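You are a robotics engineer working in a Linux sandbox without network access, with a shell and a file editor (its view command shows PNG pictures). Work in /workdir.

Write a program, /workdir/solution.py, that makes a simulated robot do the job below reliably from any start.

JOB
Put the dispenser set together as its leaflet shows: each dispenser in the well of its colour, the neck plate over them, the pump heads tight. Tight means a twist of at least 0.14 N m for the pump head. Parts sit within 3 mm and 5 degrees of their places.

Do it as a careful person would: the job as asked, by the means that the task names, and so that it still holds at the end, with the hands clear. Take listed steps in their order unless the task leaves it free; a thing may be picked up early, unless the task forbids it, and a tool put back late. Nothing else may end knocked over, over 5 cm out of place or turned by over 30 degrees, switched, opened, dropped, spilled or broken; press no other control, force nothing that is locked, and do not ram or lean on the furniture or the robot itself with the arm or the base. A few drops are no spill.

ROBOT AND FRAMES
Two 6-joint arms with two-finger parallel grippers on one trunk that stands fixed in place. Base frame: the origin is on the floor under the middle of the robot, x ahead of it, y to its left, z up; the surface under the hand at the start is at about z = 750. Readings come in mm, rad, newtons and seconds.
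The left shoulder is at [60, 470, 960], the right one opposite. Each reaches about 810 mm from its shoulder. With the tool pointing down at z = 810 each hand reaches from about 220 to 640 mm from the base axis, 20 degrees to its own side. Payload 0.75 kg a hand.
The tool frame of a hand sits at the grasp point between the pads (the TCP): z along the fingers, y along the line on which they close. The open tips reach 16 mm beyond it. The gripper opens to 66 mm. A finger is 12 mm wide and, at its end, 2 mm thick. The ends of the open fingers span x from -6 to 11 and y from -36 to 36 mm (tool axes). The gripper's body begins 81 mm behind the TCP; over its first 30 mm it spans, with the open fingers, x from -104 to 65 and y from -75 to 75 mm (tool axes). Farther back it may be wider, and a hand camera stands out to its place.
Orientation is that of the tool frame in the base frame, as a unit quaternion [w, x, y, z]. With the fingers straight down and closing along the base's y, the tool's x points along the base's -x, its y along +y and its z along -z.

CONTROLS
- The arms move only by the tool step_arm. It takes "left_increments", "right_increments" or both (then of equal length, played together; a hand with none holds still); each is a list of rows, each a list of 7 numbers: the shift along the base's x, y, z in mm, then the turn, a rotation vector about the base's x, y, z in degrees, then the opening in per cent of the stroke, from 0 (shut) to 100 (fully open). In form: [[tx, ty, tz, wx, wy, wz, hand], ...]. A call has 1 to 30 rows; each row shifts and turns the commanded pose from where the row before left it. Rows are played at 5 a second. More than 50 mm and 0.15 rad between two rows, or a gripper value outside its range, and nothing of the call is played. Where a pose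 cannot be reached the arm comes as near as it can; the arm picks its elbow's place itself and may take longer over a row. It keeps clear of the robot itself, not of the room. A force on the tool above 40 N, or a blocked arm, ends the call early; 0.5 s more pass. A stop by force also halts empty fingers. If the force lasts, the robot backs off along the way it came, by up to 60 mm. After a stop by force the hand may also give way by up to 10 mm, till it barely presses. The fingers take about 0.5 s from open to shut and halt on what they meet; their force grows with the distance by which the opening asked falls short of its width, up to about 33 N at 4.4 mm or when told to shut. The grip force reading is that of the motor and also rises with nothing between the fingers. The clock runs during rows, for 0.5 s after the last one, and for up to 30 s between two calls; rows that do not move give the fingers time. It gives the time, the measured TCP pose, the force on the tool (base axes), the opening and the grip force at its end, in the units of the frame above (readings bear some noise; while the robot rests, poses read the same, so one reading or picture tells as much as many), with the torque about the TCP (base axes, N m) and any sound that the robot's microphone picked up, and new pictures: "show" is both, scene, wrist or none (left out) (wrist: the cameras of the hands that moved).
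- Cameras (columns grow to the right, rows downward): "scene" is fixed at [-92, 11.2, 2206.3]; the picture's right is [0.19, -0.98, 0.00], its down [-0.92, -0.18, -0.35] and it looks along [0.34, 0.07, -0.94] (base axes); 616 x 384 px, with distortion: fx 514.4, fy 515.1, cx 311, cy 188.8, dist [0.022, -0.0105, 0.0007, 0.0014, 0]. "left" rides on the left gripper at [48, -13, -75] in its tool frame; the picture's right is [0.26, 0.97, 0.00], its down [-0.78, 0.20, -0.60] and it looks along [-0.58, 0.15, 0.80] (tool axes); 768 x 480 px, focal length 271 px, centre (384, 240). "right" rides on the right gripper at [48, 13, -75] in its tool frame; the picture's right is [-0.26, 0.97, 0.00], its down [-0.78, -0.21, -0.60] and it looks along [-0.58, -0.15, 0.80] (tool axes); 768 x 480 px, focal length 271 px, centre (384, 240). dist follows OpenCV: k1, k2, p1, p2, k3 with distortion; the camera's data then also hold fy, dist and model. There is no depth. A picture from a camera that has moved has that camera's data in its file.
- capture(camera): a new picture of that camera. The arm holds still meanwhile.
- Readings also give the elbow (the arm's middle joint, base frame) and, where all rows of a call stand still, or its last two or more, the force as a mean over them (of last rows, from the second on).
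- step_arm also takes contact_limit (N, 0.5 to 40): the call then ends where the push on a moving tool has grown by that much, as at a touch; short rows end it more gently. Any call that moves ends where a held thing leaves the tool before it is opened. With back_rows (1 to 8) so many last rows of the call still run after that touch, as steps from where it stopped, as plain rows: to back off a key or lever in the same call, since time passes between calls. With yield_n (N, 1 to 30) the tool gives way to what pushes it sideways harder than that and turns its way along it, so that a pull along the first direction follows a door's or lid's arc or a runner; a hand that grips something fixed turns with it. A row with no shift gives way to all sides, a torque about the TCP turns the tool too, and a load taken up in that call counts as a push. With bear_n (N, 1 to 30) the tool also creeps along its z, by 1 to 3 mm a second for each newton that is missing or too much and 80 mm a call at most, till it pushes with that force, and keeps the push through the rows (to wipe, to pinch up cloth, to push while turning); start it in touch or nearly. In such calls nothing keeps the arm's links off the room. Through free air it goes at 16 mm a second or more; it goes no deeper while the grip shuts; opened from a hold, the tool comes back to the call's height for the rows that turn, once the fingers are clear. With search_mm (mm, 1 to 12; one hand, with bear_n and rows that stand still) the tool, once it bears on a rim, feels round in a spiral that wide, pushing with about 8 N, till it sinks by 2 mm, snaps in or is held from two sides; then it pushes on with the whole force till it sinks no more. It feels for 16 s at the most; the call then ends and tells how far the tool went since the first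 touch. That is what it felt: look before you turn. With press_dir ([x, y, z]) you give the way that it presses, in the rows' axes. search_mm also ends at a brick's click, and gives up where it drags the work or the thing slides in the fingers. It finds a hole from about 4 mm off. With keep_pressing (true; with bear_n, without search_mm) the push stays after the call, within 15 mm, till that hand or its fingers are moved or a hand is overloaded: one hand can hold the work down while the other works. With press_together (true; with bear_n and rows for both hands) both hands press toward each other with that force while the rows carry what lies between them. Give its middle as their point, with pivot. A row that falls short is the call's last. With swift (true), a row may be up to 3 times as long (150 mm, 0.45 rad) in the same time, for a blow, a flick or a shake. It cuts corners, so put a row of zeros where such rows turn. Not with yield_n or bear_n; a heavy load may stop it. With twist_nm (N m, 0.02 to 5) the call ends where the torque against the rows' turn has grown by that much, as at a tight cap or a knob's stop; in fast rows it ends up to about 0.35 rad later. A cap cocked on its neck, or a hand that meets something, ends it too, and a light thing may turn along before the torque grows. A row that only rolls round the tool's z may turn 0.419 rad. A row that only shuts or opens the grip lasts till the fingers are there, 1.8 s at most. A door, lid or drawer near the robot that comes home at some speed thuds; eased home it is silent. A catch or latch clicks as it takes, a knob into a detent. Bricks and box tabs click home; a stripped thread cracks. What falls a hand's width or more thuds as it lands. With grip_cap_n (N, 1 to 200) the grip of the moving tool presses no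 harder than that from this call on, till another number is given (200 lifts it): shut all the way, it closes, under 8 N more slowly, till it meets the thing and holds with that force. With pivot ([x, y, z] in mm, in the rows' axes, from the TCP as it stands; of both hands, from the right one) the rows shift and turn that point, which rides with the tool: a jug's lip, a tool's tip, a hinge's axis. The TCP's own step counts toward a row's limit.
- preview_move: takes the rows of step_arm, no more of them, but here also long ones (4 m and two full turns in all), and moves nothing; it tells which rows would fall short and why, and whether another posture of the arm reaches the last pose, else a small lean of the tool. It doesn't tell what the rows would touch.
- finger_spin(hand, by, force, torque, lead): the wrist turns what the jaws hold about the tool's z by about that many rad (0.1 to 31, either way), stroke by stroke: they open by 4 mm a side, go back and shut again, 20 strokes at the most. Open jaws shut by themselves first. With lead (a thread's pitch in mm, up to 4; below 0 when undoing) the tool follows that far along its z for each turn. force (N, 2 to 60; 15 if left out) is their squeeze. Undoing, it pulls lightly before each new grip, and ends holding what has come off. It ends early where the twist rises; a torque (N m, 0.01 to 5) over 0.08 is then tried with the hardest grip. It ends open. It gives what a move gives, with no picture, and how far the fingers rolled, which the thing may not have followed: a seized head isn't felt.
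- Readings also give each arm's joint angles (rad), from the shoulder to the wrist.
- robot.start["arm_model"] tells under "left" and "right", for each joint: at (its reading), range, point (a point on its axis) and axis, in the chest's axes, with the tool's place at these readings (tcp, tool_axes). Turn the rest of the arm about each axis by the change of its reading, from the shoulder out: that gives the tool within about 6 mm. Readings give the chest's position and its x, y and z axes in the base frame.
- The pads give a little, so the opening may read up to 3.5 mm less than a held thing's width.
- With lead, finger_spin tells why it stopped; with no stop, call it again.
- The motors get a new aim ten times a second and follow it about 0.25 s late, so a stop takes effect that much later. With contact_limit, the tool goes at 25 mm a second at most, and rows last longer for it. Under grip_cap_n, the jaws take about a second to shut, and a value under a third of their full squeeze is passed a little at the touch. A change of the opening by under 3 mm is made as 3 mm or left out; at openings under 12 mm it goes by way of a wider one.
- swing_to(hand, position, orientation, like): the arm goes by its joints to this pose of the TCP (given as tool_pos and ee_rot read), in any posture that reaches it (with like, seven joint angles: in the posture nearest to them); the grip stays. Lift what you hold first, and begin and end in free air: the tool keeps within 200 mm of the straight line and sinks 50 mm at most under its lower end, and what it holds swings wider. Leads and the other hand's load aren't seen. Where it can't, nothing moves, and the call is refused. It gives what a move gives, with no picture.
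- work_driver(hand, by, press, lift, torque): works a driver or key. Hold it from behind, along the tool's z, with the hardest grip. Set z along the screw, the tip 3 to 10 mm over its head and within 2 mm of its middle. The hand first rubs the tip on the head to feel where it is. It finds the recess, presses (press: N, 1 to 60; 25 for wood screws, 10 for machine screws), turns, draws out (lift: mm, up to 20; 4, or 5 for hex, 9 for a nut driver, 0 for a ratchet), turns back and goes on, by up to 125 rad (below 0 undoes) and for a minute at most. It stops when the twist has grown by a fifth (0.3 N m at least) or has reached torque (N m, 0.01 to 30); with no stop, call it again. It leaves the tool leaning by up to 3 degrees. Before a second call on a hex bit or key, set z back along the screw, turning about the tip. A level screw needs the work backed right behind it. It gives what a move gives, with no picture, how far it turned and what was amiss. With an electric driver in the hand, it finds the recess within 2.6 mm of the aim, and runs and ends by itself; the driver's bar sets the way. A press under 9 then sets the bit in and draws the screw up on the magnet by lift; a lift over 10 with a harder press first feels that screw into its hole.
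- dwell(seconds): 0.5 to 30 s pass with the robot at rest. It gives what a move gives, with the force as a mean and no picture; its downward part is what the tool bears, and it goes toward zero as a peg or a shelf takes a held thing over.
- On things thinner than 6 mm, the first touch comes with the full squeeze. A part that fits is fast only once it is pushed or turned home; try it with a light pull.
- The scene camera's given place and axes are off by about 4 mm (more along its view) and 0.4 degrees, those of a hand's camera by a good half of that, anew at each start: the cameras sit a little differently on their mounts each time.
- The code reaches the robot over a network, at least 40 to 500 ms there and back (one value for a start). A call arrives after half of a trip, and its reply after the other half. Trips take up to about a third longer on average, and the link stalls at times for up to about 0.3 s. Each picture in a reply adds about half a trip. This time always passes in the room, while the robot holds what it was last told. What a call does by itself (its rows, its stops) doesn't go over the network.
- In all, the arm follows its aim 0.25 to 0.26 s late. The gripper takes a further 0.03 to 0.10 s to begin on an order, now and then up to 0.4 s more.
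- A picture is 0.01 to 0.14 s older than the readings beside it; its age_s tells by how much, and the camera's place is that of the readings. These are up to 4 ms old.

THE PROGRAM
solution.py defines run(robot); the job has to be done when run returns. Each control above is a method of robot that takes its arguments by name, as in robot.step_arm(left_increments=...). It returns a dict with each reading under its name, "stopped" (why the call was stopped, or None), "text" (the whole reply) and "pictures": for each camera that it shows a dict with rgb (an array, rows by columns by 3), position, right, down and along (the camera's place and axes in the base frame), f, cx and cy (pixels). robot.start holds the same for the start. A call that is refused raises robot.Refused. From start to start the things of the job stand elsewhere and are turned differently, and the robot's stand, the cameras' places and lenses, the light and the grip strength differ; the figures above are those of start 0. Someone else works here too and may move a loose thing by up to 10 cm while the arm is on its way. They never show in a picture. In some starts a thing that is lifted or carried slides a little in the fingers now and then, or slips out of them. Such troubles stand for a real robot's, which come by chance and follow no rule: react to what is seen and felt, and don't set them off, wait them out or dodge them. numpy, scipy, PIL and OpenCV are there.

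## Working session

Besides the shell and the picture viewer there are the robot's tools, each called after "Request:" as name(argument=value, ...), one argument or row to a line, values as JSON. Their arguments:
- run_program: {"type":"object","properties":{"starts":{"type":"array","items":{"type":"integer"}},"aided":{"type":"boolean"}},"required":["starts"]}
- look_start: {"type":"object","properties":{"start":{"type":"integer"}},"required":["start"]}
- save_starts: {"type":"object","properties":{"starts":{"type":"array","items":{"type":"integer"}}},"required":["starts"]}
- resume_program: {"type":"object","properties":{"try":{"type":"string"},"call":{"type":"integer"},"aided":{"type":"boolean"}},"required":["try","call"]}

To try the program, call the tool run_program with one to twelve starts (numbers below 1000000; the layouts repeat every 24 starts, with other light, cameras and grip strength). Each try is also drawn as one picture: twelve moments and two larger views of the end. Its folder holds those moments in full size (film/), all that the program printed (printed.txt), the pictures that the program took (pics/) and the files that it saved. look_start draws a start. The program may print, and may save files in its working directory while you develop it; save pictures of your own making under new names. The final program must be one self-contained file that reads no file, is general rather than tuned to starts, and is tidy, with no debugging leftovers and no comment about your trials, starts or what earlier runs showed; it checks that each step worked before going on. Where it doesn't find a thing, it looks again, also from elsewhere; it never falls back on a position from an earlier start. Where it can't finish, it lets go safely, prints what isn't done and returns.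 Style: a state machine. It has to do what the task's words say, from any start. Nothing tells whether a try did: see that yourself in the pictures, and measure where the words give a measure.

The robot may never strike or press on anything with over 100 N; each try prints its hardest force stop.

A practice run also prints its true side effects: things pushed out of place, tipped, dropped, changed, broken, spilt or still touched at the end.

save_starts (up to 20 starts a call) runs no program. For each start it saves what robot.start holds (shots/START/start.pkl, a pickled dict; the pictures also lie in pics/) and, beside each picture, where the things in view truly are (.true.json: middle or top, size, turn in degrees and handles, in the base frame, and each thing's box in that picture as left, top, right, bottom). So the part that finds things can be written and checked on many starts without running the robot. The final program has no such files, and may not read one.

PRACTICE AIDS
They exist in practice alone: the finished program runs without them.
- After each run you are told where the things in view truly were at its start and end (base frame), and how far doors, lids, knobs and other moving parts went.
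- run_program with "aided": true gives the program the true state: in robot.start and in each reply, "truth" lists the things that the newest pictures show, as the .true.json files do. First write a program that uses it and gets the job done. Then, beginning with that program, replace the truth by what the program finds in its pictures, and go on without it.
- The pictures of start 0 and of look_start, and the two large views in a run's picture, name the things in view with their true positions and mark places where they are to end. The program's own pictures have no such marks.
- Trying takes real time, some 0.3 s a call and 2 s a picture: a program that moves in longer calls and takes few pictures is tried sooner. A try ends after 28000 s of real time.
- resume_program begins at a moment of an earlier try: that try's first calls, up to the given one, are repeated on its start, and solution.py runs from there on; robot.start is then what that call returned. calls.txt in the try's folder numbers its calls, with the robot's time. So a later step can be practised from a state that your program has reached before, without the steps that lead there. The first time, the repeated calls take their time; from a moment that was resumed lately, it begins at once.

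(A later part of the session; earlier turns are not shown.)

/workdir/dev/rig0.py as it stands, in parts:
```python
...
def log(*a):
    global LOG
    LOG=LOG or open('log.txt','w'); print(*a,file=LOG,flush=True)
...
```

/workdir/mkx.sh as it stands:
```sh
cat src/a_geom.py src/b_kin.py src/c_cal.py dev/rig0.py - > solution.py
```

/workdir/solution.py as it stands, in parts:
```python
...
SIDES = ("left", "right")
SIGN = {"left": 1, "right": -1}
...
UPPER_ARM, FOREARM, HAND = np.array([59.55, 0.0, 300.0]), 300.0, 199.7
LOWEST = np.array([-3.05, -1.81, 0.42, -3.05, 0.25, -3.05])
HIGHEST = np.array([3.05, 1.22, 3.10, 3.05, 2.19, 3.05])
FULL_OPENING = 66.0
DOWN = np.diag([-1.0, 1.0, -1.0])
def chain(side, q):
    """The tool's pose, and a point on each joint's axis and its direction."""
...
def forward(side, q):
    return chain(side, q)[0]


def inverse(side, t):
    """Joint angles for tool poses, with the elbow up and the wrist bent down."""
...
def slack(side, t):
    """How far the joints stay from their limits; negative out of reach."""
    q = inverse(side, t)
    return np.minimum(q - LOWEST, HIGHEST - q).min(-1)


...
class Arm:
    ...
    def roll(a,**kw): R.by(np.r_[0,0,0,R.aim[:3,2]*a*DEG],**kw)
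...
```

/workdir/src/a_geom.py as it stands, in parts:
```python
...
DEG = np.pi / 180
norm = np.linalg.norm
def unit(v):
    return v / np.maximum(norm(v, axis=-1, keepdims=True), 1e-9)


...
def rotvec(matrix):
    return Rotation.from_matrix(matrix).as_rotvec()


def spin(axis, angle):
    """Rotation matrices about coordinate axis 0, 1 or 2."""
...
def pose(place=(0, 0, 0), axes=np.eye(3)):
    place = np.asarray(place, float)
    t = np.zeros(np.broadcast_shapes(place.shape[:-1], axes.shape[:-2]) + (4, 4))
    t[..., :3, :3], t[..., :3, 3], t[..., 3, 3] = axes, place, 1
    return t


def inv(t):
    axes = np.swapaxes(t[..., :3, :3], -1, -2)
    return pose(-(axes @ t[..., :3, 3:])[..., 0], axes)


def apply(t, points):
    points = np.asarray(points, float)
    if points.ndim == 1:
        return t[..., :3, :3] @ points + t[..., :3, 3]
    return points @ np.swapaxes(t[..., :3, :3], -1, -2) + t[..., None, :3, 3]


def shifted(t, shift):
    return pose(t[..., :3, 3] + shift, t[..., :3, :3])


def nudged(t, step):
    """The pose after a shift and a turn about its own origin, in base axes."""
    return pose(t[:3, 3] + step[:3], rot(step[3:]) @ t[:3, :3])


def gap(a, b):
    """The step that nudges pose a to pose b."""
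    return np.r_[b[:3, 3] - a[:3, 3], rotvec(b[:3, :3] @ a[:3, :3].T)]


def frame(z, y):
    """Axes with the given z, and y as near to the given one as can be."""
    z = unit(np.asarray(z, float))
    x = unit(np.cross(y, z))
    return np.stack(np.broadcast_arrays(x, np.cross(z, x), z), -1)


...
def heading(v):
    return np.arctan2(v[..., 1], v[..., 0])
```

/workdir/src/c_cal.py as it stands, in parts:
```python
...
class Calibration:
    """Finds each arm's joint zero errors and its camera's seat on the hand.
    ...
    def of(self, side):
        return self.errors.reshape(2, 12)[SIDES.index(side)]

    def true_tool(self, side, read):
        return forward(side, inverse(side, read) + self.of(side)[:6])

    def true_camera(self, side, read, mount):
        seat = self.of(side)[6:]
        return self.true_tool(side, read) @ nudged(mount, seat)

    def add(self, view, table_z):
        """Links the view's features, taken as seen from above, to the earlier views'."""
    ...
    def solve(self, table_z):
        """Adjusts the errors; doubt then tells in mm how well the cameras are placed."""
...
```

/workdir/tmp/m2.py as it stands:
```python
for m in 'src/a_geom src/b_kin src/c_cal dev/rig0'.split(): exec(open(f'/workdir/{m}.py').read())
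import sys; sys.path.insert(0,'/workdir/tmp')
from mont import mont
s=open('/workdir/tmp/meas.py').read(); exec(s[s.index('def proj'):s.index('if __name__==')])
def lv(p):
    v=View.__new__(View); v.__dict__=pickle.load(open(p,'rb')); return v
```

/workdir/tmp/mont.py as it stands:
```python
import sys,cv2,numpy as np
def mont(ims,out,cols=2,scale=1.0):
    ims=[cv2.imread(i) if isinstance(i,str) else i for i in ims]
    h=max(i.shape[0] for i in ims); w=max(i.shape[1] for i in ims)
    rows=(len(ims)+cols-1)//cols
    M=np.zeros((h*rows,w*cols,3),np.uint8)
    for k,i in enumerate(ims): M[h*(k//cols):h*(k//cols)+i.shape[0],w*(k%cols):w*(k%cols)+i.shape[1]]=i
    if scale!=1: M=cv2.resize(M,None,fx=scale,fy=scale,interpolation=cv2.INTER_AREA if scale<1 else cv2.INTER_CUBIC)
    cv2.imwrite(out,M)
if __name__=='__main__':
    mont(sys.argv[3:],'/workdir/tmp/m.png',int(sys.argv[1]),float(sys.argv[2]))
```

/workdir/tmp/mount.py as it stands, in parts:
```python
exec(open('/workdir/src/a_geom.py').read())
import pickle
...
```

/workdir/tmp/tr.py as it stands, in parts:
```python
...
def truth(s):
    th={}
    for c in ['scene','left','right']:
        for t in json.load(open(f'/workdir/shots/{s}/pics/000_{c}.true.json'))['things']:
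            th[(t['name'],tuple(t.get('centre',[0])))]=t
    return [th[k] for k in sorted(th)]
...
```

View /workdir/tmp/m.png

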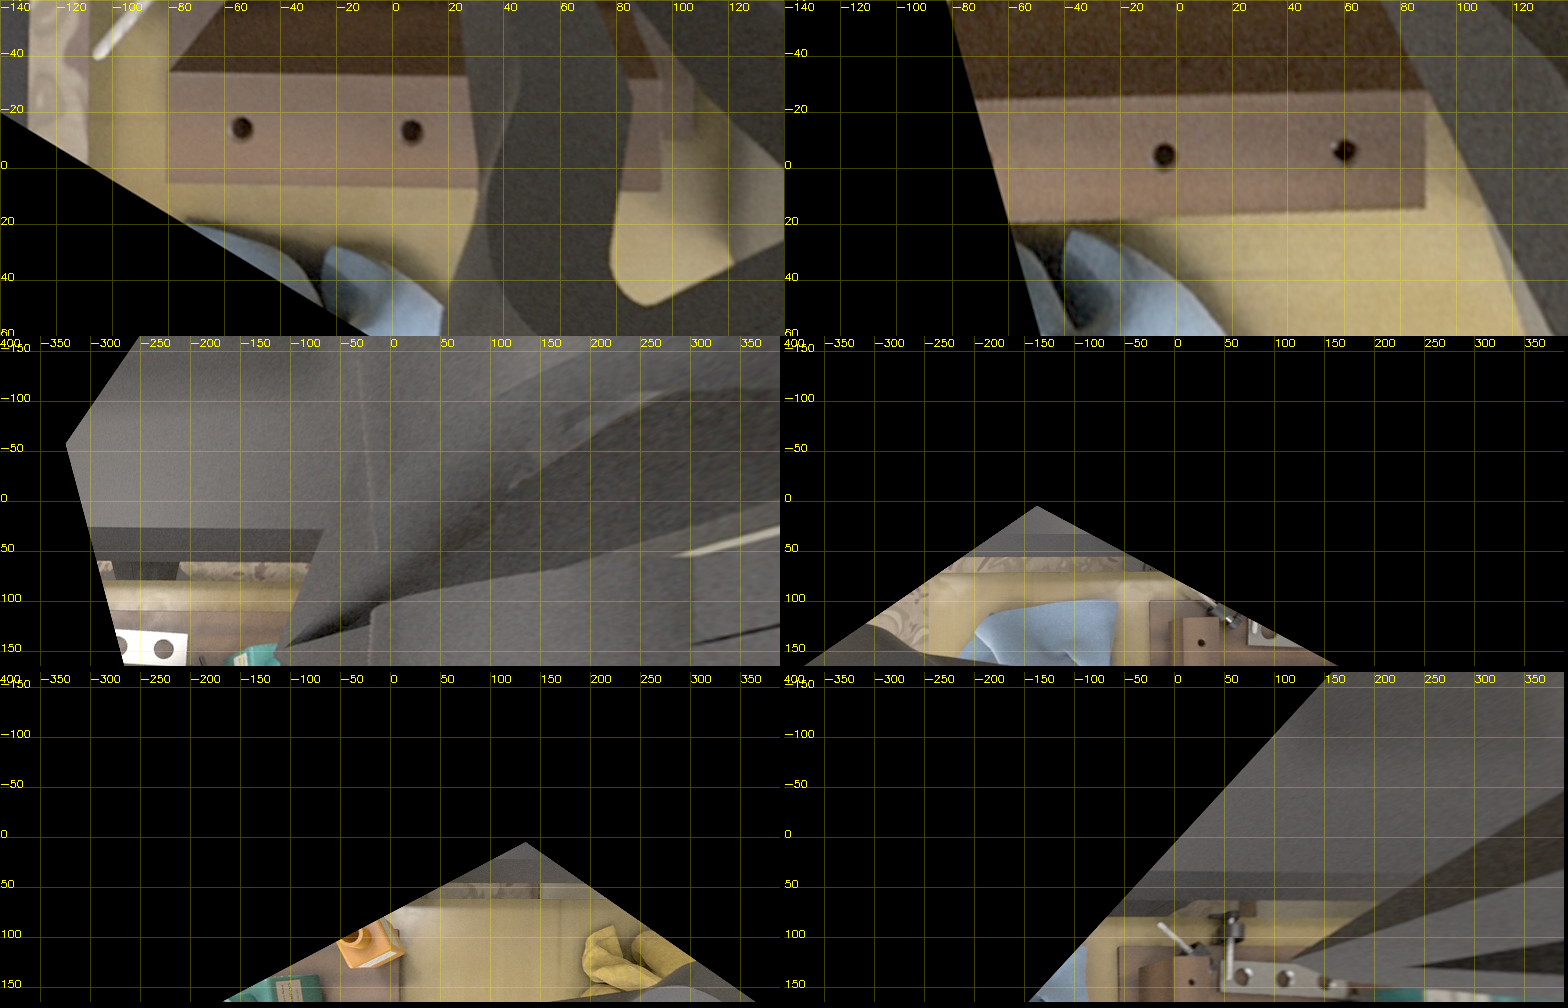

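```bash
cd /workdir && git init -q 2>/dev/null; mv src/c_cal.py src/e_cal.py; sed -i 's#src/c_cal#src/e_cal#' mkx.sh tmp/m2.py tmp/caltest.py
cat > src/c_shapes.py <<'E'
# ------------------------------------------------------------------ shapes
# A solid is a row: centre, half sizes, and 1 if it is a rod along z, 0 if a box.
# An edge sample is a row: point and direction. A ball is a row: centre and radius.

TABLE_Z = 750.0


def box(x0, x1, y0, y1, z0, z1):
    return [(x0 + x1) / 2, (y0 + y1) / 2, (z0 + z1) / 2,
            abs(x1 - x0) / 2, abs(y1 - y0) / 2, abs(z1 - z0) / 2, 0]


def rod(radius, z0, z1):
    return [0, 0, (z0 + z1) / 2, radius, radius, (z1 - z0) / 2, 1]


def line(a, b, step=4.0):
    a, b = np.array(a, float), np.array(b, float)
    count = max(int(norm(b - a) / step), 1)
    return np.c_[a + np.outer((np.arange(count) + 0.5) / count, b - a), [unit(b - a)] * count]


def loop(corners, step=4.0):
    return np.vstack([line(a, b, step) for a, b in zip(corners, [*corners[1:], corners[0]])])


def ring(radius, z, x=0.0, y=0.0, count=16):
    turn = spin(2, np.linspace(0, 2 * np.pi, count, endpoint=False))
    return np.c_[radius * turn[:, :, 0] + [x, y, z], turn[:, :, 1]]


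def level_frame(x0, x1, y0, y1, z, step=4.0):
    return loop([(x0, y0, z), (x1, y0, z), (x1, y1, z), (x0, y1, z)], step)


def box_edges(x0, x1, y0, y1, z0, z1, step=4.0):
    return np.vstack([level_frame(x0, x1, y0, y1, z, step) for z in (z0, z1)]
                     + [line((x, y, z0), (x, y, z1), step) for x in (x0, x1) for y in (y0, y1)])


def skin(solid, step, radius=0.0):
    """Balls spread over a solid's surface."""
    centre, half = np.array(solid[:3]), np.array(solid[3:6])
    ticks = [np.linspace(-1, 1, int(np.ceil(2 * h / step)) + 1) for h in half]
    grid = np.array(list(itertools.product(*ticks)))
    grid = grid[abs(grid).max(1) == 1]
    if solid[6]:
        grid[:, :2] = unit(grid[:, :2]) * abs(grid[:, :2]).max(1, keepdims=True)
    return np.c_[centre + grid * half, np.full(len(grid), radius)]


def carried(t, balls):
    return np.c_[apply(t, balls[:, :3]), balls[:, 3]]


class Body:
    """Solids at a pose, which block both motion and sight."""

    def __init__(self, solids, at):
        self.solids, self.pose = np.array(solids, float), at
        self.extent = (abs(self.solids[:, :3]) + self.solids[:, 3:6]).max(0)

    @property
    def place(self):
        return self.pose[:3, 3]

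    def at(self, where):
        twin = copy.copy(self)
        twin.pose = where
        return twin

    def distance(self, points, far=110.0):
        """Signed distances of points from the body, up to far."""
        local = apply(inv(self.pose), points.reshape(-1, 3))
        result = np.full(len(local), far)
        near = np.flatnonzero((abs(local) < self.extent + far).all(1))
        local = local[near]
        for solid in self.solids:
            out = abs(local - solid[:3]) - solid[3:6]
            if solid[6]:
                out = np.c_[np.hypot(local[:, 0], local[:, 1]) - solid[3], out[:, 2]]
            length = norm(np.maximum(out, 0), axis=1) + np.minimum(out.max(1), 0)
            result[near] = np.minimum(result[near], length)
        return result.reshape(points.shape[:-1])

    def hides(self, points, eye, grow=0.0):
        """Which points the body hides from the eye."""
        back = inv(self.pose)
        start = apply(back, points)
        way = apply(back, eye) - start + 1e-7
        hidden = np.zeros(way.shape[:-1], bool)
        for solid in self.solids:
            p, half = start - solid[:3], solid[3:6] + grow
            a, b = (-half - p) / way, (half - p) / way
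            enter, leave = np.minimum(a, b).max(-1), np.maximum(a, b).min(-1)
            if solid[6]:
                speed = np.sum(way[..., :2] ** 2, -1)
                middle = -np.sum(p[..., :2] * way[..., :2], -1) / speed
                chord = middle ** 2 - (np.sum(p[..., :2] ** 2, -1) - half[0] ** 2) / speed
                chord = np.sqrt(np.maximum(chord, 0))
                enter, leave = np.maximum(enter, middle - chord), np.minimum(leave, middle + chord)
            hidden |= np.maximum(enter, 0) < np.minimum(leave, 1)
        return hidden


# Slices through a finger, in tool axes: z, least x, greatest x, thickness.
FINGER = np.array([(-75, -33, 30, 28), (-42, -26, 25, 26), (-30, -21, 21, 23),
                   (-22, -17, 18, 18), (0, -7, 12, 10), (16, -1, 9, 2)], float)
PALM = [box(-35, 25, -75, 75, -100, -76), box(-104, -35, -28, 30, -135, -90),
        box(25, 66, -26, 26, -105, -70)]
WRIST = rod(45, -HAND - 30, -100)
PALM_BALLS = np.vstack([skin(solid, 16, 3) for solid in PALM]
                       + [[(0, 0, z, 50) for z in (-130, -165, -200)]])
PLATFORM = Body([box(-400, 180, -800, 800, 780, 835), box(-70, 165, 360, 580, 835, 1010),
                 box(-70, 165, -580, -360, 835, 1010)], pose())


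def finger_slice(z):
    return [np.interp(z, FINGER[:, 0], column) for column in FINGER.T[1:]]


def finger_points(sign, opening, levels, shares=(0, 1)):
    points = []
    for z in levels:
        x0, x1, thickness = finger_slice(z)
        points += [(x0 + share * (x1 - x0), sign * (opening / 2 + y), z)
                   for share in shares for y in (0, thickness)]
    return np.array(points)


def hand_balls(opening):
    levels = [16, 12, 8, 4, 0, -5, -10, -16, -22, -30, -38, -48, -60]
    fingers = np.vstack([finger_points(s, opening, levels, (0, 0.33, 0.67, 1)) for s in (1, -1)])
    return np.vstack([np.c_[fingers, np.zeros(len(fingers))], PALM_BALLS])


def arm_bodies(side, tool, opening):
    """The hand, forearm and upper arm as bodies."""
    solids = PALM + [WRIST]
    for sign, (z0, z1) in itertools.product((1, -1), itertools.pairwise([-76, -35, -18, -6, 6, 16])):
        x0, x1, thickness = finger_slice(z0)
        solids.append(box(x0, x1, sign * opening / 2, sign * (opening / 2 + thickness), z0, z1))
    joints = chain(side, inverse(side, tool))[1][1:4]
    return [Body(solids, tool)] + [Body([rod(45, -40, norm(b - a) + 40)], pose(a, frame(b - a, Z + 0.01)))
                                   for a, b in itertools.pairwise(joints)]


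# ------------------------------------------------------------------- parts

WELLS = (-58.0, 0.0, 58.0)
COLOURS = ("teal", "orange", "purple")


class Part(Body):
    """A thing of known shape; its pose is None until it has been found."""

    SOLIDS = EDGES = None
    name = ""

    def __init__(self):
        super().__init__(self.SOLIDS, None)
        self.balls = np.vstack([skin(solid, max(self.extent) / 6) for solid in self.SOLIDS])

    def outline(self, eye):
        """Edge samples in the room, with the rods' flanks as seen from the eye."""
        edges, local = [self.EDGES], apply(inv(self.pose), eye)
        for _, _, z, radius, _, half, _ in self.solids[self.solids[:, 6] == 1]:
            spread = np.arccos(min(radius / max(norm(local[:2]), 1e-6), 1))
            for sign in (1, -1):
                flank = radius * spin(2, heading(local) + sign * spread)[:, 0]
                edges.append(line(flank + (z - half) * Z, flank + (z + half) * Z, 3.0))
        edges = np.vstack(edges)
        return apply(self.pose, edges[:, :3]), edges[:, 3:] @ self.pose[:3, :3].T


class Board(Part):
    name = "work board"
    SOLIDS = [box(-250, 250, -120, 120, -8, 0), box(190, 230, -90, 90, 0, 62)]
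    EDGES = np.vstack([box_edges(-250, 250, -120, 120, -8, 0, 12), box_edges(190, 230, -90, 90, 0, 62, 8),
                       *[ring(4, 62, 210, y, 8) for y in (-60, 0, 60)]])


class Caddy(Part):
    name = "caddy"
    SOLIDS = [box(-87, 87, -29, 29, -21, 21)]
    EDGES = np.vstack([box_edges(-87, 87, -29, 29, -21, 21, 6),
                       *[level_frame(x - 24.5, x + 24.5, -24.5, 24.5, 21, 6) for x in WELLS]])


class Bottle(Part):
    SOLIDS = [box(-22, 22, -22, 22, -56, 32), rod(10.5, 32, 56)]
    EDGES = np.vstack([box_edges(-22, 22, -22, 22, -56, 32), ring(10.5, 56), ring(8, 56)])

    def __init__(self, colour):
        super().__init__()
        self.colour, self.name = colour, COLOURS[colour] + " dispenser"


class Plate(Part):
    name = "neck plate"
    SOLIDS = [box(-87, 87, -21, 21, -4, 4)]
    EDGES = np.vstack([box_edges(-87, 87, -21, 21, -4, 4, 5),
                       *[ring(12.5, z, x) for x in WELLS for z in (-4, 4)]])


class Pump(Part):
    """Along its z: tube, collar, stem and head; the nozzle points along x."""

    name = "pump head"
    SOLIDS = [rod(3, -46, 4), rod(15, 4, 26), rod(4, 26, 36), rod(9, 36, 46),
              box(0, 24, -2.5, 2.5, 39, 44)]
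    EDGES = np.vstack([ring(15, 4), ring(15, 26), ring(9, 36, count=10), ring(9, 46, count=10),
                       ring(3, -46, count=6), box_edges(9, 24, -2.5, 2.5, 39, 44, 5)])


E
cat > src/d_view.py <<'E'
# ---------------------------------------------------------------- pictures


class View:
    """A hand camera's picture, with where it was taken and what was in the way."""

    def __init__(self, side, picture, read, opening, screens, calibration):
        self.side, self.read, self.screens = side, read, screens
        self.rgb, self.f = picture["rgb"].astype(np.float32), picture["f"]
        self.centre = np.array([picture["cx"], picture["cy"]]) - 0.5
        axes = Rotation.from_matrix(np.c_[picture["right"], picture["down"], picture["along"]])
        self.mount = inv(read) @ pose(picture["position"], axes.as_matrix())
        self.locate(calibration)
        self.clear = np.ones(self.rgb.shape[:2], np.uint8)
        for sign in (1, -1):
            finger = self.project(apply(self.tool, finger_points(sign, opening, FINGER[:, 0])))
            cv2.fillConvexPoly(self.clear, cv2.convexHull(finger.astype(np.int32)), 0)
        self.clear = cv2.erode(self.clear, np.ones((25, 25)))
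        self.clear[:4] = self.clear[-4:] = self.clear[:, :4] = self.clear[:, -4:] = 0

    def locate(self, calibration):
        self.tool = calibration.true_tool(self.side, self.read)
        self.camera = self.tool @ calibration.true_mount(self.side, self.mount)
        self.eye = self.camera[:3, 3]

    def project(self, points):
        local = (points - self.eye) @ self.camera[:3, :3]
        return local[..., :2] / np.maximum(local[..., 2:], 3) * self.f + self.centre

    @staticmethod
    def pick(image, pixels, blend=cv2.INTER_LINEAR):
        """The image's values at an array of pixels; zero outside."""
        flat = pixels.reshape(-1, 2).astype(np.float32)
        sheet = np.pad(flat, ((0, 512 - len(flat) % 512), (0, 0))).reshape(-1, 512, 2)
        values = cv2.remap(image, sheet, None, blend).reshape(-1, *image.shape[2:])
        return values[:len(flat)].reshape(pixels.shape[:-1] + image.shape[2:])

    def shows(self, pixels):
        return self.pick(self.clear, pixels, cv2.INTER_NEAREST) > 0

    def sample(self, points):
        pixels = self.project(points)
        return self.pick(self.rgb, pixels), self.shows(pixels)


E
python3 - <<'E'
s=open('/workdir/src/e_cal.py').read()
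s=s.replace('''    def true_camera(self, side, read, mount):
        seat = self.of(side)[6:]
        return self.true_tool(side, read) @ nudged(mount, seat)
''','''    def read_tool(self, side, true):
        return forward(side, inverse(side, true) - self.of(side)[:6])

    def true_mount(self, side, mount):
        return nudged(mount, self.of(side)[6:])
''')
open('/workdir/src/e_cal.py','w').write(s)
s=open('/workdir/src/a_geom.py').read()
open('/workdir/src/a_geom.py','w').write('import copy\n'+s)
E
cat > src/h_room.py <<'E'
# -------------------------------------------------------------- the room


class Room:
    """What is known of the things on the table, and how much space they leave."""

    def __init__(self):
        self.board, self.caddy, self.plate = Board(), Caddy(), Plate()
        self.bottles = [Bottle(colour) for colour in range(3)]
        self.pumps = [Pump() for _ in WELLS]
        self.parts = [self.board, self.caddy, *self.bottles, self.plate, *self.pumps]
        self.terrain = Terrain()

    def known(self, *but):
        return [part for part in self.parts if part.pose is not None and part not in but]

    def space(self, tools, balls, bodies):
        """The least distance from everything of balls that ride on each tool pose."""
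        points = apply(tools, balls[:, :3])
        distance = np.minimum(self.terrain.distance(points), PLATFORM.distance(points))
        for body in bodies:
            distance = np.minimum(distance, body.distance(points))
        return (distance - balls[:, 3]).min(-1)

    def arm_space(self, side, joints, balls, bodies):
        """The same for arm postures, with the forearm."""
        tools, points, axes = chain(side, joints)
        forearms = pose(points[..., 2, :], frame(axes[..., 3, :], axes[..., 2, :]))
        sleeve = np.array([(0, 0, z, 45) for z in np.linspace(0, FOREARM, 7)])
        return np.minimum(self.space(tools, balls, bodies), self.space(forearms, sleeve, bodies))


E
cat > src/i_arm.py <<'E'
# ---------------------------------------------------------------- the arms


class Setback(Exception):
    """A step did not work out, so that the robot has to look and think again."""


class Arm:
    """Moves one arm in the room's true frame, and keeps its readings."""

    def __init__(self, robot, side, calibration, room):
        self.robot, self.side, self.calibration, self.room = robot, side, calibration, room
        self.note(robot.start)
        self.aim, self.asked_opening = self.read, FULL_OPENING
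        self.other = self.load = self.hold = self.mount = None
        self.random = np.random.default_rng(SIDES.index(side))

    def note(self, reply):
        def get(key):
            return np.array(reply[f"{self.side}_{key}"], float)

        self.read = pose(get("tool_pos"), Rotation.from_quat(np.roll(get("ee_rot"), -1)).as_matrix())
        self.force, self.torque, self.opening = get("contact_force"), get("ft_torque"), float(get("opening"))
        self.reply = reply  # DEV

    @property
    def tool(self):
        return self.calibration.true_tool(self.side, self.read)

    @property
    def joints(self):
        return inverse(self.side, self.tool)

    def bodies(self):
        return arm_bodies(self.side, self.tool, self.opening)

    def balls(self):
        load = [carried(self.hold, self.load.balls)] if self.load else []
        return np.vstack([hand_balls(self.opening), *load])

    def obstacles(self):
        return self.room.known(self.load) + self.other.bodies()

    def view(self, picture):
        view = View(self.side, picture, self.read, self.opening, self.other.bodies(), self.calibration)
        self.mount = view.mount
        return view

    def look(self):
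        return self.view(self.robot.capture(camera=self.side)["pictures"][self.side])

    def play(self, aims, **options):
        """Commands a row of poses; False if the arm was stopped on the way."""
        for start in range(0, len(aims), 30):
            path = [self.aim, *aims[start:start + 30]]
            rows = [[*step[:3], *step[3:] / DEG, 100 * self.asked_opening / FULL_OPENING]
                    for step in itertools.starmap(gap, itertools.pairwise(path))]
            reply = self.robot.step_arm(**{self.side + "_increments": np.array(rows).tolist()}, **options)
            self.note(reply)
            self.aim = self.read if reply["stopped"] else path[-1]
            if self.load:
                self.load.pose = self.tool @ self.hold
            if reply["stopped"]:
                return False
        return True

    def follow(self, postures):
        """Swings through free air, straight in the joints from each posture to the next."""
        pace = 0.6 if self.load else 1.0
        for posture in postures:
            start = inverse(self.side, self.aim)
            change = posture - self.calibration.of(self.side)[:6] - start
            for count in itertools.count(2):
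                shares = (1 - np.cos(np.linspace(0, np.pi, count + 1))) / 2
                path = forward(self.side, start + np.outer(shares, change))
                turns = rotvec(path[1:, :3, :3] @ path[:-1, :3, :3].transpose(0, 2, 1))
                if (norm(np.diff(path[:, :3, 3], axis=0), axis=1).max() < 45 * pace
                        and norm(turns, axis=1).max() < 0.14
                        and np.diff(shares).max() * abs(change).max() < 0.2):
                    break
            if not self.play([*path[1:], path[-1]]):
                raise Setback("the arm was stopped on its way")

    def route(self, goal, margin=25.0):
        """Postures that lead to the goal's through free air, or None."""
        start, balls, bodies = self.joints, self.balls(), self.obstacles()

        def free(a, b):
            count = int(np.sum(abs(b - a) * [600, 600, 450, 220, 220, 100]) / 25) + 2
            postures = a + np.outer(np.linspace(0, 1, count), b - a)
            space = self.room.arm_space(self.side, postures, balls, bodies)
            ramp = np.arange(count) * 2.0
            return np.all(space >= np.minimum(margin, np.minimum(space[0] + ramp, space[-1] + ramp[::-1]) - 3))

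        def raised(posture):
            lift = self.random.normal(0, 0.12, 6) - self.random.uniform(0, 1) * np.array([0, 0.6, 0.2, 0, 0, 0])
            return np.clip(posture + lift, LOWEST + 0.08, HIGHEST - 0.08)

        for attempt in range(60):
            stops = [[], [raised((start + goal) / 2)], [raised(start), raised(goal)]][attempt and 1 + attempt // 4 % 2]
            if stops and self.room.arm_space(self.side, np.array(stops), balls, bodies).min() < margin:
                continue
            if all(itertools.starmap(free, itertools.pairwise([start, *stops, goal]))):
                return [*stops, goal]
        return None

    def travel(self, tool):
        postures = self.route(inverse(self.side, tool))
        if postures is None:
            raise Setback("no free way for the arm")
        self.follow(postures)

    def park(self):
        rest = pose([270, 400 * SIGN[self.side], 1080], DOWN)
        if norm(gap(self.tool, rest)[:3]) > 60:
            self.travel(rest)

    def outlooks(self, target, near, far, lowest=45 * DEG, count=1200):
        """Reachable tool poses, with their eyes, that have the target above the fingers in the picture."""
        draw = self.random.uniform
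        rise, turn = np.arcsin(draw(np.sin(lowest), 1, count)), draw(-np.pi, np.pi, count)
        back = (spin(2, turn) @ spin(1, -rise))[..., 0]
        eyes = target + back * draw(near, far, (count, 1))
        ray = np.c_[draw(-0.25, 0.25, count), draw(-0.58, -0.48, count), np.ones(count)]
        axes = frame(-back, self.random.normal(size=(count, 3))) @ frame(ray, Y).transpose(0, 2, 1)
        tools = pose(eyes, axes) @ inv(self.calibration.true_mount(self.side, self.mount))
        keep = (slack(self.side, tools) > 0.1) & (abs(inverse(self.side, tools)[:, 3]) < 1.7)
        return tools[keep], eyes[keep]


E
cat > dev/collect.py <<'E'
import pickle
class Terrain:
    def __init__(s): s.board=None
    def distance(s,p):
        d=p[...,2]-1020
        if s.board is not None:
            q=p[...,:2]-s.board; inside=np.minimum(130-q[...,0],270-abs(q[...,1]))
            d=np.where(inside>0,np.minimum(np.hypot(inside,np.maximum(d,0)),p[...,2]-890),d)
        return d
def run(robot):
    cal=Calibration(); room=Room(); arms=[Arm(robot,s,cal,room) for s in SIDES]; arms[0].other,arms[1].other=arms[::-1]
    rec=[]; truth={}
    def keep(a,p,r):
        v=a.view(p); cal.add(v,755); rec.append(dict(side=a.side,picture=p,read=a.read,opening=a.opening,other=(a.other.read,a.other.opening),truth=r['truth']))
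        for t in r['truth']: truth[t['name']]=t
    for a in arms: keep(a,robot.start['pictures'][a.side],robot.start)
    def survey(a,targets,near,far):
        a.other.park(); done=[inverse(a.side,v.tool) for v in cal.views if v.side==a.side] or [a.joints]
        for t in targets:
            tools,eyes=a.outlooks(np.r_[t,760],near,far,50*DEG); q=inverse(a.side,tools)[:200]
            q=q[room.arm_space(a.side,q,a.balls(),a.obstacles())>30]
            if not len(q): print('none',t); continue
            w=np.array([2,2,2,1,1.5,.7])
            for k in np.argsort(-cdist(q*w,np.array(done)*w).min(1)+.25*norm((q-a.joints)*w,axis=1))[:4]:
                P=a.route(q[k])
                if P: a.follow(P); done.append(q[k]); r=robot.capture(camera=a.side); keep(a,r['pictures'][a.side],r); break
            e=gap(a.read,a.aim)
            if norm(e[:3])>20 or norm(e[3:])>.1: print('off',e.round(2),a.reply['text'][:200])
    for a in arms:
        g=SIGN[a.side]; survey(a,[(330,280*g),(500,300*g),(520,100*g),(400,0),(330,100*g),(420,180*g)],330,450)
    cal.solve(755); print(cal.doubt,cal.ninl)
    b=np.array(truth['work board']['centre'][:2]); room.terrain.board=b
    for a in arms[::-1]:
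        g=SIGN[a.side]; survey(a,b+np.array([(0,0),(-70,60*g),(-70,200*g),(-40,290*g),(60,280*g),(130,170*g),(70,50*g),(0,130*g)]),220,320)
    cal.solve(755); print(cal.doubt,cal.ninl,a.reply['time_s'])
    pickle.dump((rec,cal.errors,cal.spread),open('survey.pkl','wb'))
E
cat src/*.py dev/collect.py > solution.py; python3 -c "import solution"
```

```text
(no output)
```

Request:
run_program(
  starts=[24,25],
  aided=true,
)

```text
start 24: the program ran to its end; ended at 165 s after 65 calls; force stops 0; side effects: none; picture: runs/016_start24/film.png
truly, at the start (base frame, mm): dispenser caddy middle [483.0, -56.0, 779.0], turned -90.0 degrees; shampoo dispenser middle [536.0, 84.0, 814.0], turned -171.0 degrees; shower gel dispenser middle [398.0, 153.0, 814.0], turned 25.0 degrees; body lotion dispenser middle [514.0, 177.0, 814.0], turned -18.0 degrees; neck plate middle [396.0, 3.0, 762.0], turned -74.0 degrees; pump head middle [398.0, -330.0, 760.0], turned -110.0 degrees; pump head middle [363.0, -84.0, 770.0], turned 159.0 degrees; pump head middle [524.0, -306.0, 769.0], turned 160.0 degrees; work board middle [438.0, -56.0, 785.0], turned -90.0 degrees; blue towel middle [437.0, -462.0, 771.0], its own corners [[443.0, -417.0, 753.0], [511.0, -529.0, 753.0], [442.0, -580.0, 758.0], [334.0, -377.0, 754.0]], 29% lying open
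truly, at the end (base frame, mm): dispenser caddy middle [483.0, -56.0, 779.0], turned -90.0 degrees; shampoo dispenser middle [536.0, 84.0, 814.0], turned -171.0 degrees; shower gel dispenser middle [398.0, 153.0, 814.0], turned 25.0 degrees; body lotion dispenser middle [514.0, 177.0, 814.0], turned -18.0 degrees; neck plate middle [396.0, 3.0, 762.0], turned -74.0 degrees; pump head middle [398.0, -330.0, 760.0], turned -110.0 degrees; pump head middle [363.0, -84.0, 770.0], turned 159.0 degrees; pump head middle [524.0, -306.0, 769.0], turned 160.0 degrees; work board middle [438.0, -56.0, 785.0], turned -90.0 degrees; blue towel middle [437.0, -462.0, 771.0], its own corners [[443.0, -417.0, 753.0], [511.0, -529.0, 753.0], [442.0, -580.0, 758.0], [334.0, -377.0, 754.0]], 29% lying open; white box middle [712.0, -200.0, 825.0], turned -93.0 degrees
0.5388365048711802 1310
0.2391756437098016 3867 165.0

start 25: the program ran to its end; ended at 206 s after 70 calls; force stops 0; side effects: none; picture: runs/016_start25/film.png
truly, at the start (base frame, mm): dispenser caddy middle [499.0, 27.0, 779.0], turned -105.0 degrees; shampoo dispenser middle [458.0, 405.0, 806.0], turned 174.0 degrees; shower gel dispenser middle [449.0, 200.0, 814.0], turned -176.0 degrees; body lotion dispenser middle [357.0, 340.0, 814.0], turned 35.0 degrees; neck plate middle [327.0, 77.0, 761.0], turned -81.0 degrees; pump head middle [378.0, -172.0, 764.0], turned -109.0 degrees; pump head middle [529.0, 154.0, 774.0], turned 154.0 degrees; pump head middle [501.0, -137.0, 774.0], turned 65.0 degrees; work board middle [452.0, 100.0, 785.0], turned -90.0 degrees; blue towel middle [437.0, -312.0, 771.0], its own corners [[443.0, -267.0, 753.0], [511.0, -379.0, 753.0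], [442.0, -430.0, 758.0], [334.0, -227.0, 754.0]], 29% lying open; white box middle [712.0, -50.0, 825.0], turned -93.0 degrees; dispenser set leaflet middle [635.0, 585.0, 883.0], turned -90.0 degrees
truly, at the end (base frame, mm): dispenser caddy middle [499.0, 27.0, 779.0], turned -105.0 degrees; shampoo dispenser middle [458.0, 405.0, 806.0], turned 174.0 degrees; shower gel dispenser middle [449.0, 200.0, 814.0], turned -176.0 degrees; body lotion dispenser middle [357.0, 340.0, 814.0], turned 35.0 degrees; neck plate middle [327.0, 77.0, 761.0], turned -81.0 degrees; pump head middle [378.0, -172.0, 764.0], turned -109.0 degrees; pump head middle [529.0, 154.0, 774.0], turned 154.0 degrees; pump head middle [501.0, -137.0, 774.0], turned 65.0 degrees; work board middle [452.0, 100.0, 785.0], turned -90.0 degrees; blue towel middle [437.0, -312.0, 771.0], its own corners [[443.0, -267.0, 753.0], [511.0, -379.0, 753.0], [442.0, -430.0, 758.0], [334.0, -227.0, 754.0]], 29% lying open; white box middle [712.0, -50.0, 825.0], turned -93.0 degrees; thick USB cable middle [820.0, 166.0, 759.0]
0.8369096113927171 846
none [ 412. -190.]
none [ 512. -180.]
0.25282850558604464 3001 206.0
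```

```bash
cd /workdir && cat > tmp/lib.py <<'E'
import glob,pickle,sys,time
for m in sorted(glob.glob('/workdir/src/*.py')): exec(compile(open(m).read(),m,'exec'))
sys.path.insert(0,'/workdir/tmp')
from mont import mont
np.set_printoptions(precision=2,suppress=True,linewidth=200)
def load(s,fresh=False):
    rec,err,spread=pickle.load(open(sorted(glob.glob(f'/workdir/runs/*_start{s}/survey.pkl'))[-1],'rb'))
    cal=Calibration()
    if not fresh: cal.errors=err; cal.stiffness=np.linalg.inv(spread)
    views=[]; T={}
    for r in rec:
        o=SIDES[r['side']=='left']
        views.append(View(r['side'],r['picture'],r['read'],r['opening'],arm_bodies(o,cal.true_tool(o,r['other'][0]),r['other'][1]),cal))
        for t in r['truth']: T[t['name'],tuple(np.round(np.array(t['centre'])/30))]=t
    return cal,views,list(T.values())
def show(v,parts=(),g=.6,k=1):
    im=(255*(v.rgb[...,::-1]/255.)**g).astype('u1'); im=cv2.resize(im,None,fx=k,fy=k,interpolation=cv2.INTER_CUBIC)
    for p in parts:
        P,D=p.outline(v.eye); h=np.zeros(len(P),bool)
        for q in parts: h|=q.hides(P,v.eye,-.3)
        for u in v.project(P[~h]): cv2.circle(im,tuple(np.round(((u+.5)*k-.5)).clip(-9999,9999).astype(int).tolist()),int(k>1),(0,255,0),-1)
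    return im
def crop(v,parts,P,k=3,w=130,h=100):
    im=show(v,parts,k=k); c=(v.project(np.array(P,float))*k).astype(int)
    return cv2.warpAffine(im,np.float32([[1,0,w*k/2-c[0]],[0,1,h*k/2-c[1]]]),(w*k,h*k))
def true_room(T):
    room=Room()
    for t in T:
        P=pose(t['centre'],spin(2,t.get('yaw',0)*DEG)); n=t['name']
        if n=='work board': room.board.pose=shifted(P,-27*Z)
        if n=='dispenser caddy': room.caddy.pose=P
        if n=='neck plate': room.plate.pose=P
        for i,k in enumerate(['shampoo','shower','body']):
            if n.startswith(k): room.bottles[i].pose=P
    return room
E
cat > tmp/x.py <<'E'
exec(open('tmp/lib.py').read())
Terrain=list
cal,views,T=load(25); room=true_room(T)
mont([show(v) for v in views],'tmp/m.png',5,.42)
E
python3 tmp/x.py
```

```text
(no output)
```

View /workdir/tmp/m.png

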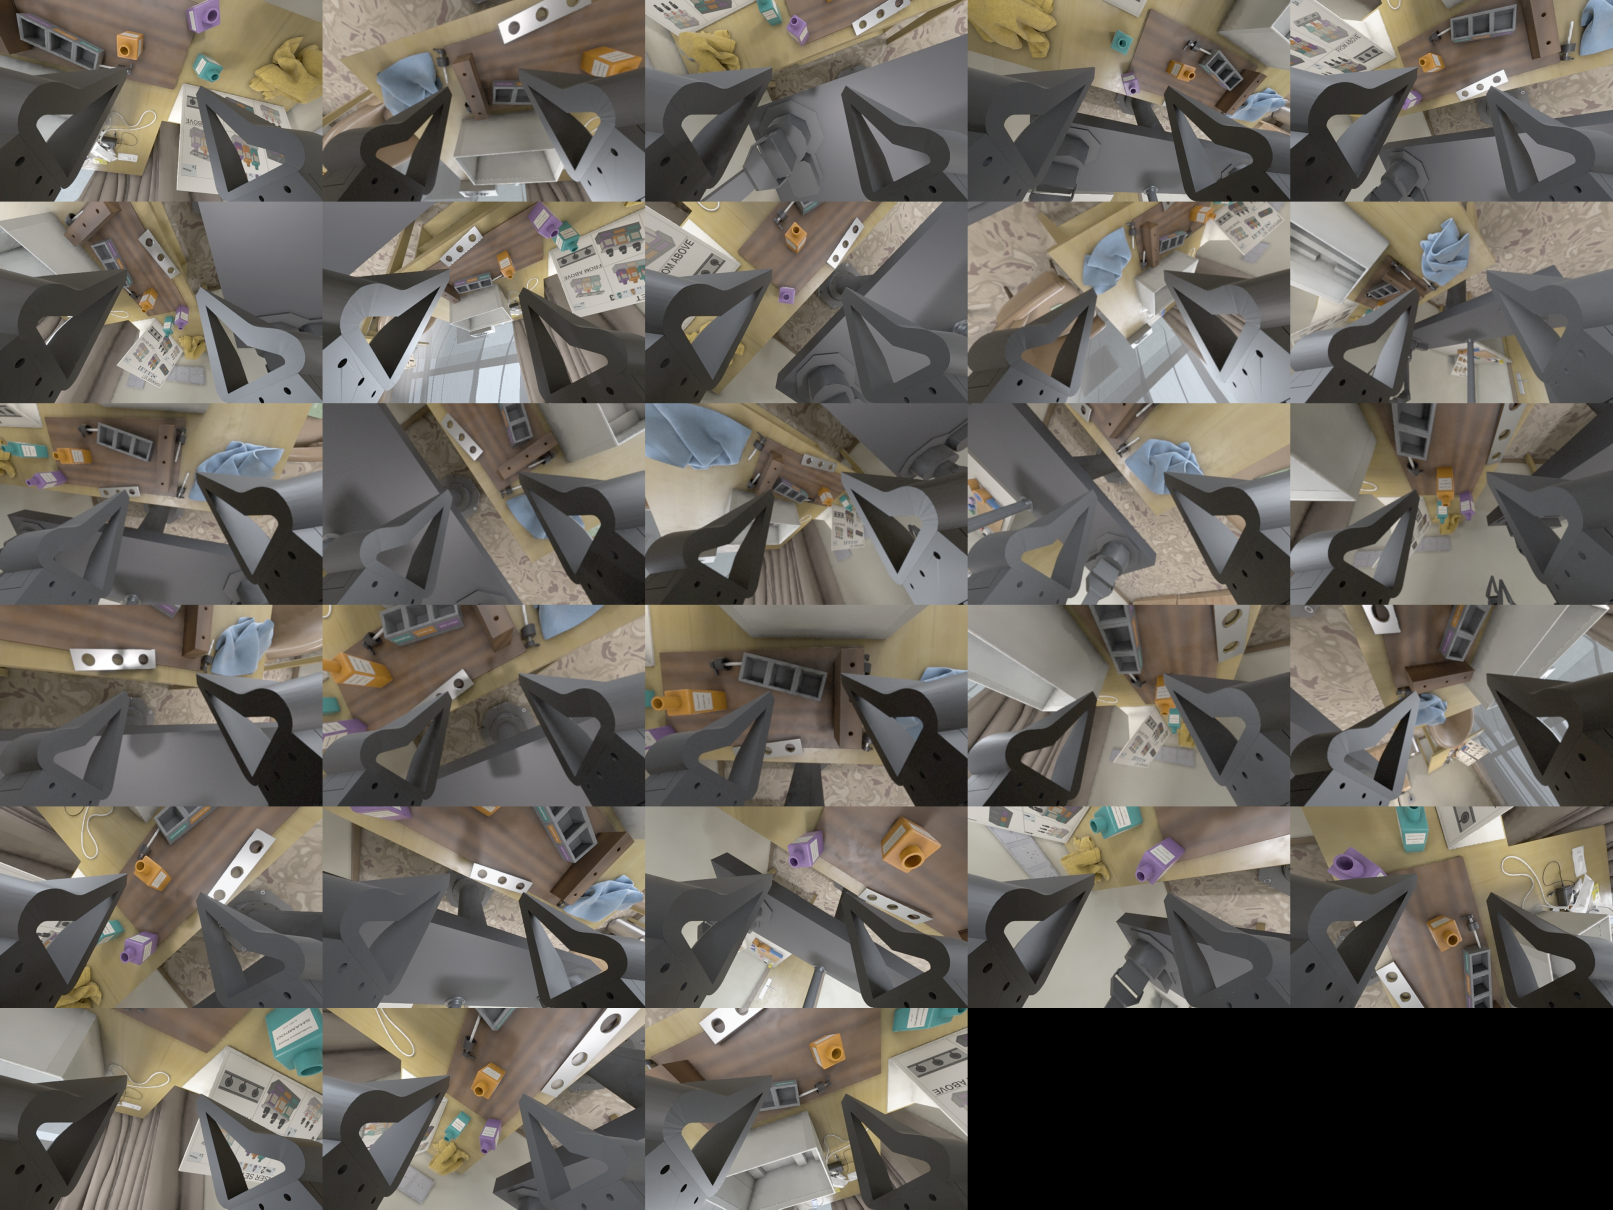

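```bash
cd /workdir && python3 - <<'E'
s=open('dev/collect.py').read()
s=s.replace('''        g=SIGN[a.side]; survey(a,[(330,280*g),(500,300*g),(520,100*g),(400,0),(330,100*g),(420,180*g)],330,450)
''','''        g=SIGN[a.side]; a.other.park()
        for i in range(7):
            a.travel(pose([300+50*(i%2),g*(10+62*i),1050],spin(1,-12*DEG)@DOWN)); r=robot.capture(camera=a.side); keep(a,r['pictures'][a.side],r)
''').replace("(0,130*g)]),220,320)","(0,130*g),(0,230*g),(-90,0)]),220,360)")
open('dev/collect.py','w').write(s)
E
cat src/*.py dev/collect.py > solution.py; python3 -c "
from solution import *
print([slack('left',pose([300+50*(i%2),(10+62*i),1050],spin(1,-12*DEG)@DOWN)) for i in range(7)])"
```

```text
[np.float64(0.4005486991064368), np.float64(0.6254485463660464), np.float64(0.7476938360038723), np.float64(0.8000537107301497), np.float64(0.8289809771019365), np.float64(0.8657342612602728), np.float64(0.8406961842493579)]
```

Request:
run_program(
  starts=[26,35],
  aided=true,
)

```text
start 26: the program ran to its end; ended at 204 s after 89 calls; force stops 0; side effects: none; picture: runs/017_start26/film.png
truly, at the start (base frame, mm): dispenser caddy middle [395.0, 105.0, 779.0], turned -103.0 degrees; shampoo dispenser middle [404.0, 243.0, 814.0], turned 35.0 degrees; shower gel dispenser middle [269.0, 244.0, 814.0], turned -91.0 degrees; body lotion dispenser middle [280.0, 357.0, 772.0], turned -20.0 degrees; neck plate middle [264.0, 85.0, 762.0], turned 75.0 degrees; pump head middle [276.0, -127.0, 771.0], turned -92.0 degrees; pump head middle [427.0, -52.0, 770.0], turned -3.0 degrees; pump head middle [347.0, -71.0, 770.0], turned -36.0 degrees; work board middle [347.0, 47.0, 785.0], turned -91.0 degrees; dispenser set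 leaflet middle [526.0, 559.0, 883.0], turned -90.0 degrees; blue towel middle [337.0, -362.0, 771.0], its own corners [[343.0, -317.0, 753.0], [411.0, -429.0, 753.0], [342.0, -480.0, 758.0], [234.0, -277.0, 754.0]], 29% lying open; white box middle [612.0, -100.0, 825.0], turned -93.0 degrees; yellow t-shirt middle [323.0, 624.0, 784.0], its own corners (two of the hem, then the upper outer ends) [[227.0, 592.0, 753.0], [319.0, 589.0, 751.0], [392.0, 552.0, 754.0], [289.0, 719.0, 751.0]], the middle of its top edge [418.0, 664.0, 761.0], 23% lying open
truly, at the end (base frame, mm): dispenser caddy middle [395.0, 105.0, 779.0], turned -103.0 degrees; shampoo dispenser middle [404.0, 243.0, 814.0], turned 35.0 degrees; shower gel dispenser middle [269.0, 244.0, 814.0], turned -91.0 degrees; body lotion dispenser middle [280.0, 357.0, 772.0], turned -20.0 degrees; neck plate middle [264.0, 85.0, 762.0], turned 75.0 degrees; pump head middle [276.0, -127.0, 771.0], turned -92.0 degrees; pump head middle [427.0, -52.0, 770.0], turned -3.0 degrees; pump head middle [347.0, -71.0, 770.0], turned -36.0 degrees; work board middle [347.0, 47.0, 785.0], turned -91.0 degrees; blue towel middle [337.0, -362.0, 771.0], its own corners [[343.0, -317.0, 753.0], [411.0, -429.0, 753.0], [342.0, -480.0, 758.0], [234.0, -277.0, 754.0]], 29% lying open
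1.7649702886134118 3509
0.21960172031440395 5887 203.8

start 35: the program ran to its end; ended at 192 s after 87 calls; force stops 0; side effects: none; picture: runs/017_start35/film.png
truly, at the start (base frame, mm): dispenser caddy middle [397.0, 0.0, 779.0], turned -90.0 degrees; shampoo dispenser middle [537.0, 54.0, 772.0], turned -6.0 degrees; shower gel dispenser middle [456.0, 214.0, 814.0], turned 43.0 degrees; body lotion dispenser middle [341.0, 215.0, 814.0], turned 28.0 degrees; neck plate middle [249.0, -7.0, 762.0], turned 89.0 degrees; pump head middle [286.0, -272.0, 763.0], turned -109.0 degrees; pump head middle [290.0, 60.0, 770.0], turned 86.0 degrees; pump head middle [341.0, -144.0, 770.0], turned 118.0 degrees; work board middle [352.0, 0.0, 785.0], turned -90.0 degrees; white box middle [612.0, -150.0, 825.0], turned -93.0 degrees; blue towel middle [337.0, -412.0, 771.0], its own corners [[343.0, -367.0, 753.0], [411.0, -479.0, 753.0], [342.0, -530.0, 758.0], [234.0, -327.0, 754.0]], 29% lying open
truly, at the end (base frame, mm): dispenser caddy middle [397.0, 0.0, 779.0], turned -90.0 degrees; shampoo dispenser middle [537.0, 54.0, 772.0], turned -6.0 degrees; shower gel dispenser middle [456.0, 214.0, 814.0], turned 43.0 degrees; body lotion dispenser middle [341.0, 215.0, 814.0], turned 28.0 degrees; neck plate middle [249.0, -7.0, 762.0], turned 89.0 degrees; pump head middle [286.0, -272.0, 763.0], turned -109.0 degrees; pump head middle [290.0, 60.0, 770.0], turned 86.0 degrees; pump head middle [341.0, -144.0, 770.0], turned 118.0 degrees; work board middle [352.0, 0.0, 785.0], turned -90.0 degrees; blue towel middle [337.0, -412.0, 771.0], its own corners [[343.0, -367.0, 753.0], [411.0, -479.0, 753.0], [342.0, -530.0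, 758.0], [234.0, -327.0, 754.0]], 29% lying open
1.7453606509324107 3104
0.26655264315481814 5192 191.6
```

```bash
cd /workdir && cat > src/f_terrain.py <<'E'
# ----------------------------------------------------------------- terrain


class Terrain:
    """The table with whatever else stands on it, as a height map measured by stereo."""

    CORNER, CELL, SHAPE = np.array([100.0, -700.0, TABLE_Z]), 6.0, (140, 240, 64)

    def __init__(self):
        self.floor, self.field = 1000.0, None
        self.heights = np.full(self.SHAPE[:2], TABLE_Z)

    def distance(self, points):
        above = points[..., 2] - self.floor
        if self.field is None:
            return above
        cells = np.clip(np.rint((points - self.CORNER) / self.CELL).astype(int), 0, np.array(self.SHAPE) - 1)
        return np.minimum(above, self.field[cells[..., 0], cells[..., 1], cells[..., 2]])

    @staticmethod
    def stereo(view, neighbours):
        """Points of the room where the view's texture matches both neighbours'."""
        def texture(v):
            grey = np.log(v.rgb.mean(2) + 12)
            return cv2.GaussianBlur(grey, (0, 0), 1) - cv2.GaussianBlur(grey, (0, 0), 4)

        def window(image):
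            return cv2.blur(image, (5, 5))

        pixels = np.indices(view.clear.shape, np.float32)[::-1, ::2, ::2].transpose(1, 2, 0)
        rays = np.dstack([(pixels - view.centre) / view.f, np.ones(pixels.shape[:2])]) @ view.camera[:3, :3].T
        rays /= np.maximum(-rays[..., 2:], 0.05)
        drops = 1 / np.linspace(1 / (view.eye[2] - TABLE_Z + 900), 1 / 110, 150)
        mine, matches = texture(view)[::2, ::2], np.ones((len(drops), *rays.shape[:2]), np.float32)
        energy = window(mine ** 2)
        for other in neighbours:
            whole = texture(other)
            origin, ways = ((v @ other.camera[:3, :3]).astype(np.float32) for v in (view.eye - other.eye, rays))
            for drop, match in zip(drops.tolist(), matches):
                local = origin + drop * ways
                there = local[..., :2] * (other.f / np.maximum(local[..., 2:], 3)) + other.centre
                theirs = other.pick(whole, there)
                likeness = window(mine * theirs) / np.sqrt((energy + 3e-5) * (window(theirs ** 2) + 3e-5))
                np.minimum(match, np.where(other.shows(there), likeness, 0.75), out=match)
        best = matches.argmax(0)
        rival = np.where(abs(np.arange(len(drops))[:, None, None] - best) > 5, matches, 0).max(0)
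        sure = matches.max(0) > np.maximum(0.8, rival + 0.05)
        return (view.eye + rays * drops[best][..., None])[sure & (view.clear[::2, ::2] > 0)]


E
cat > tmp/x.py <<'E'
exec(open('tmp/lib.py').read())
ims=[]
for s in (35,26):
    cal,views,T=load(s); t=time.time(); P=[]
    for sw in (views[2:9],views[9:16]):
        for i in range(1,6): P.append(Terrain.stereo(sw[i],[sw[i-1],sw[i+1]]))
    print(time.time()-t,[len(p) for p in P]); P=np.vstack(P); P=P[np.argsort(P[:,2])]
    im=np.zeros((800,1400,3),'u1'); c=cv2.applyColorMap(np.clip((P[:,2]-730)/300*255,0,255).astype('u1'),cv2.COLORMAP_JET)[:,0]
    r=(900-P[:,0]).astype(int); k=(700-P[:,1]).astype(int); ok=(r>=0)&(r<799)&(k>=0)&(k<1399)
    for a in (0,1):
        for b in (0,1): im[r[ok]+a,k[ok]+b]=c[ok]
    ims.append(cv2.resize(im,(840,480),interpolation=cv2.INTER_AREA))
ims+=[show(views[i]) for i in (3,7)]
mont(ims,'tmp/m.png',2)
E
python3 tmp/x.py
```

```text
13.215539455413818 [14140, 9132, 13215, 8064, 11450, 12882, 8454, 13366, 8270, 13749]
11.621776580810547 [15888, 11252, 15787, 9644, 14286, 16609, 11834, 16551, 12526, 17917]
```

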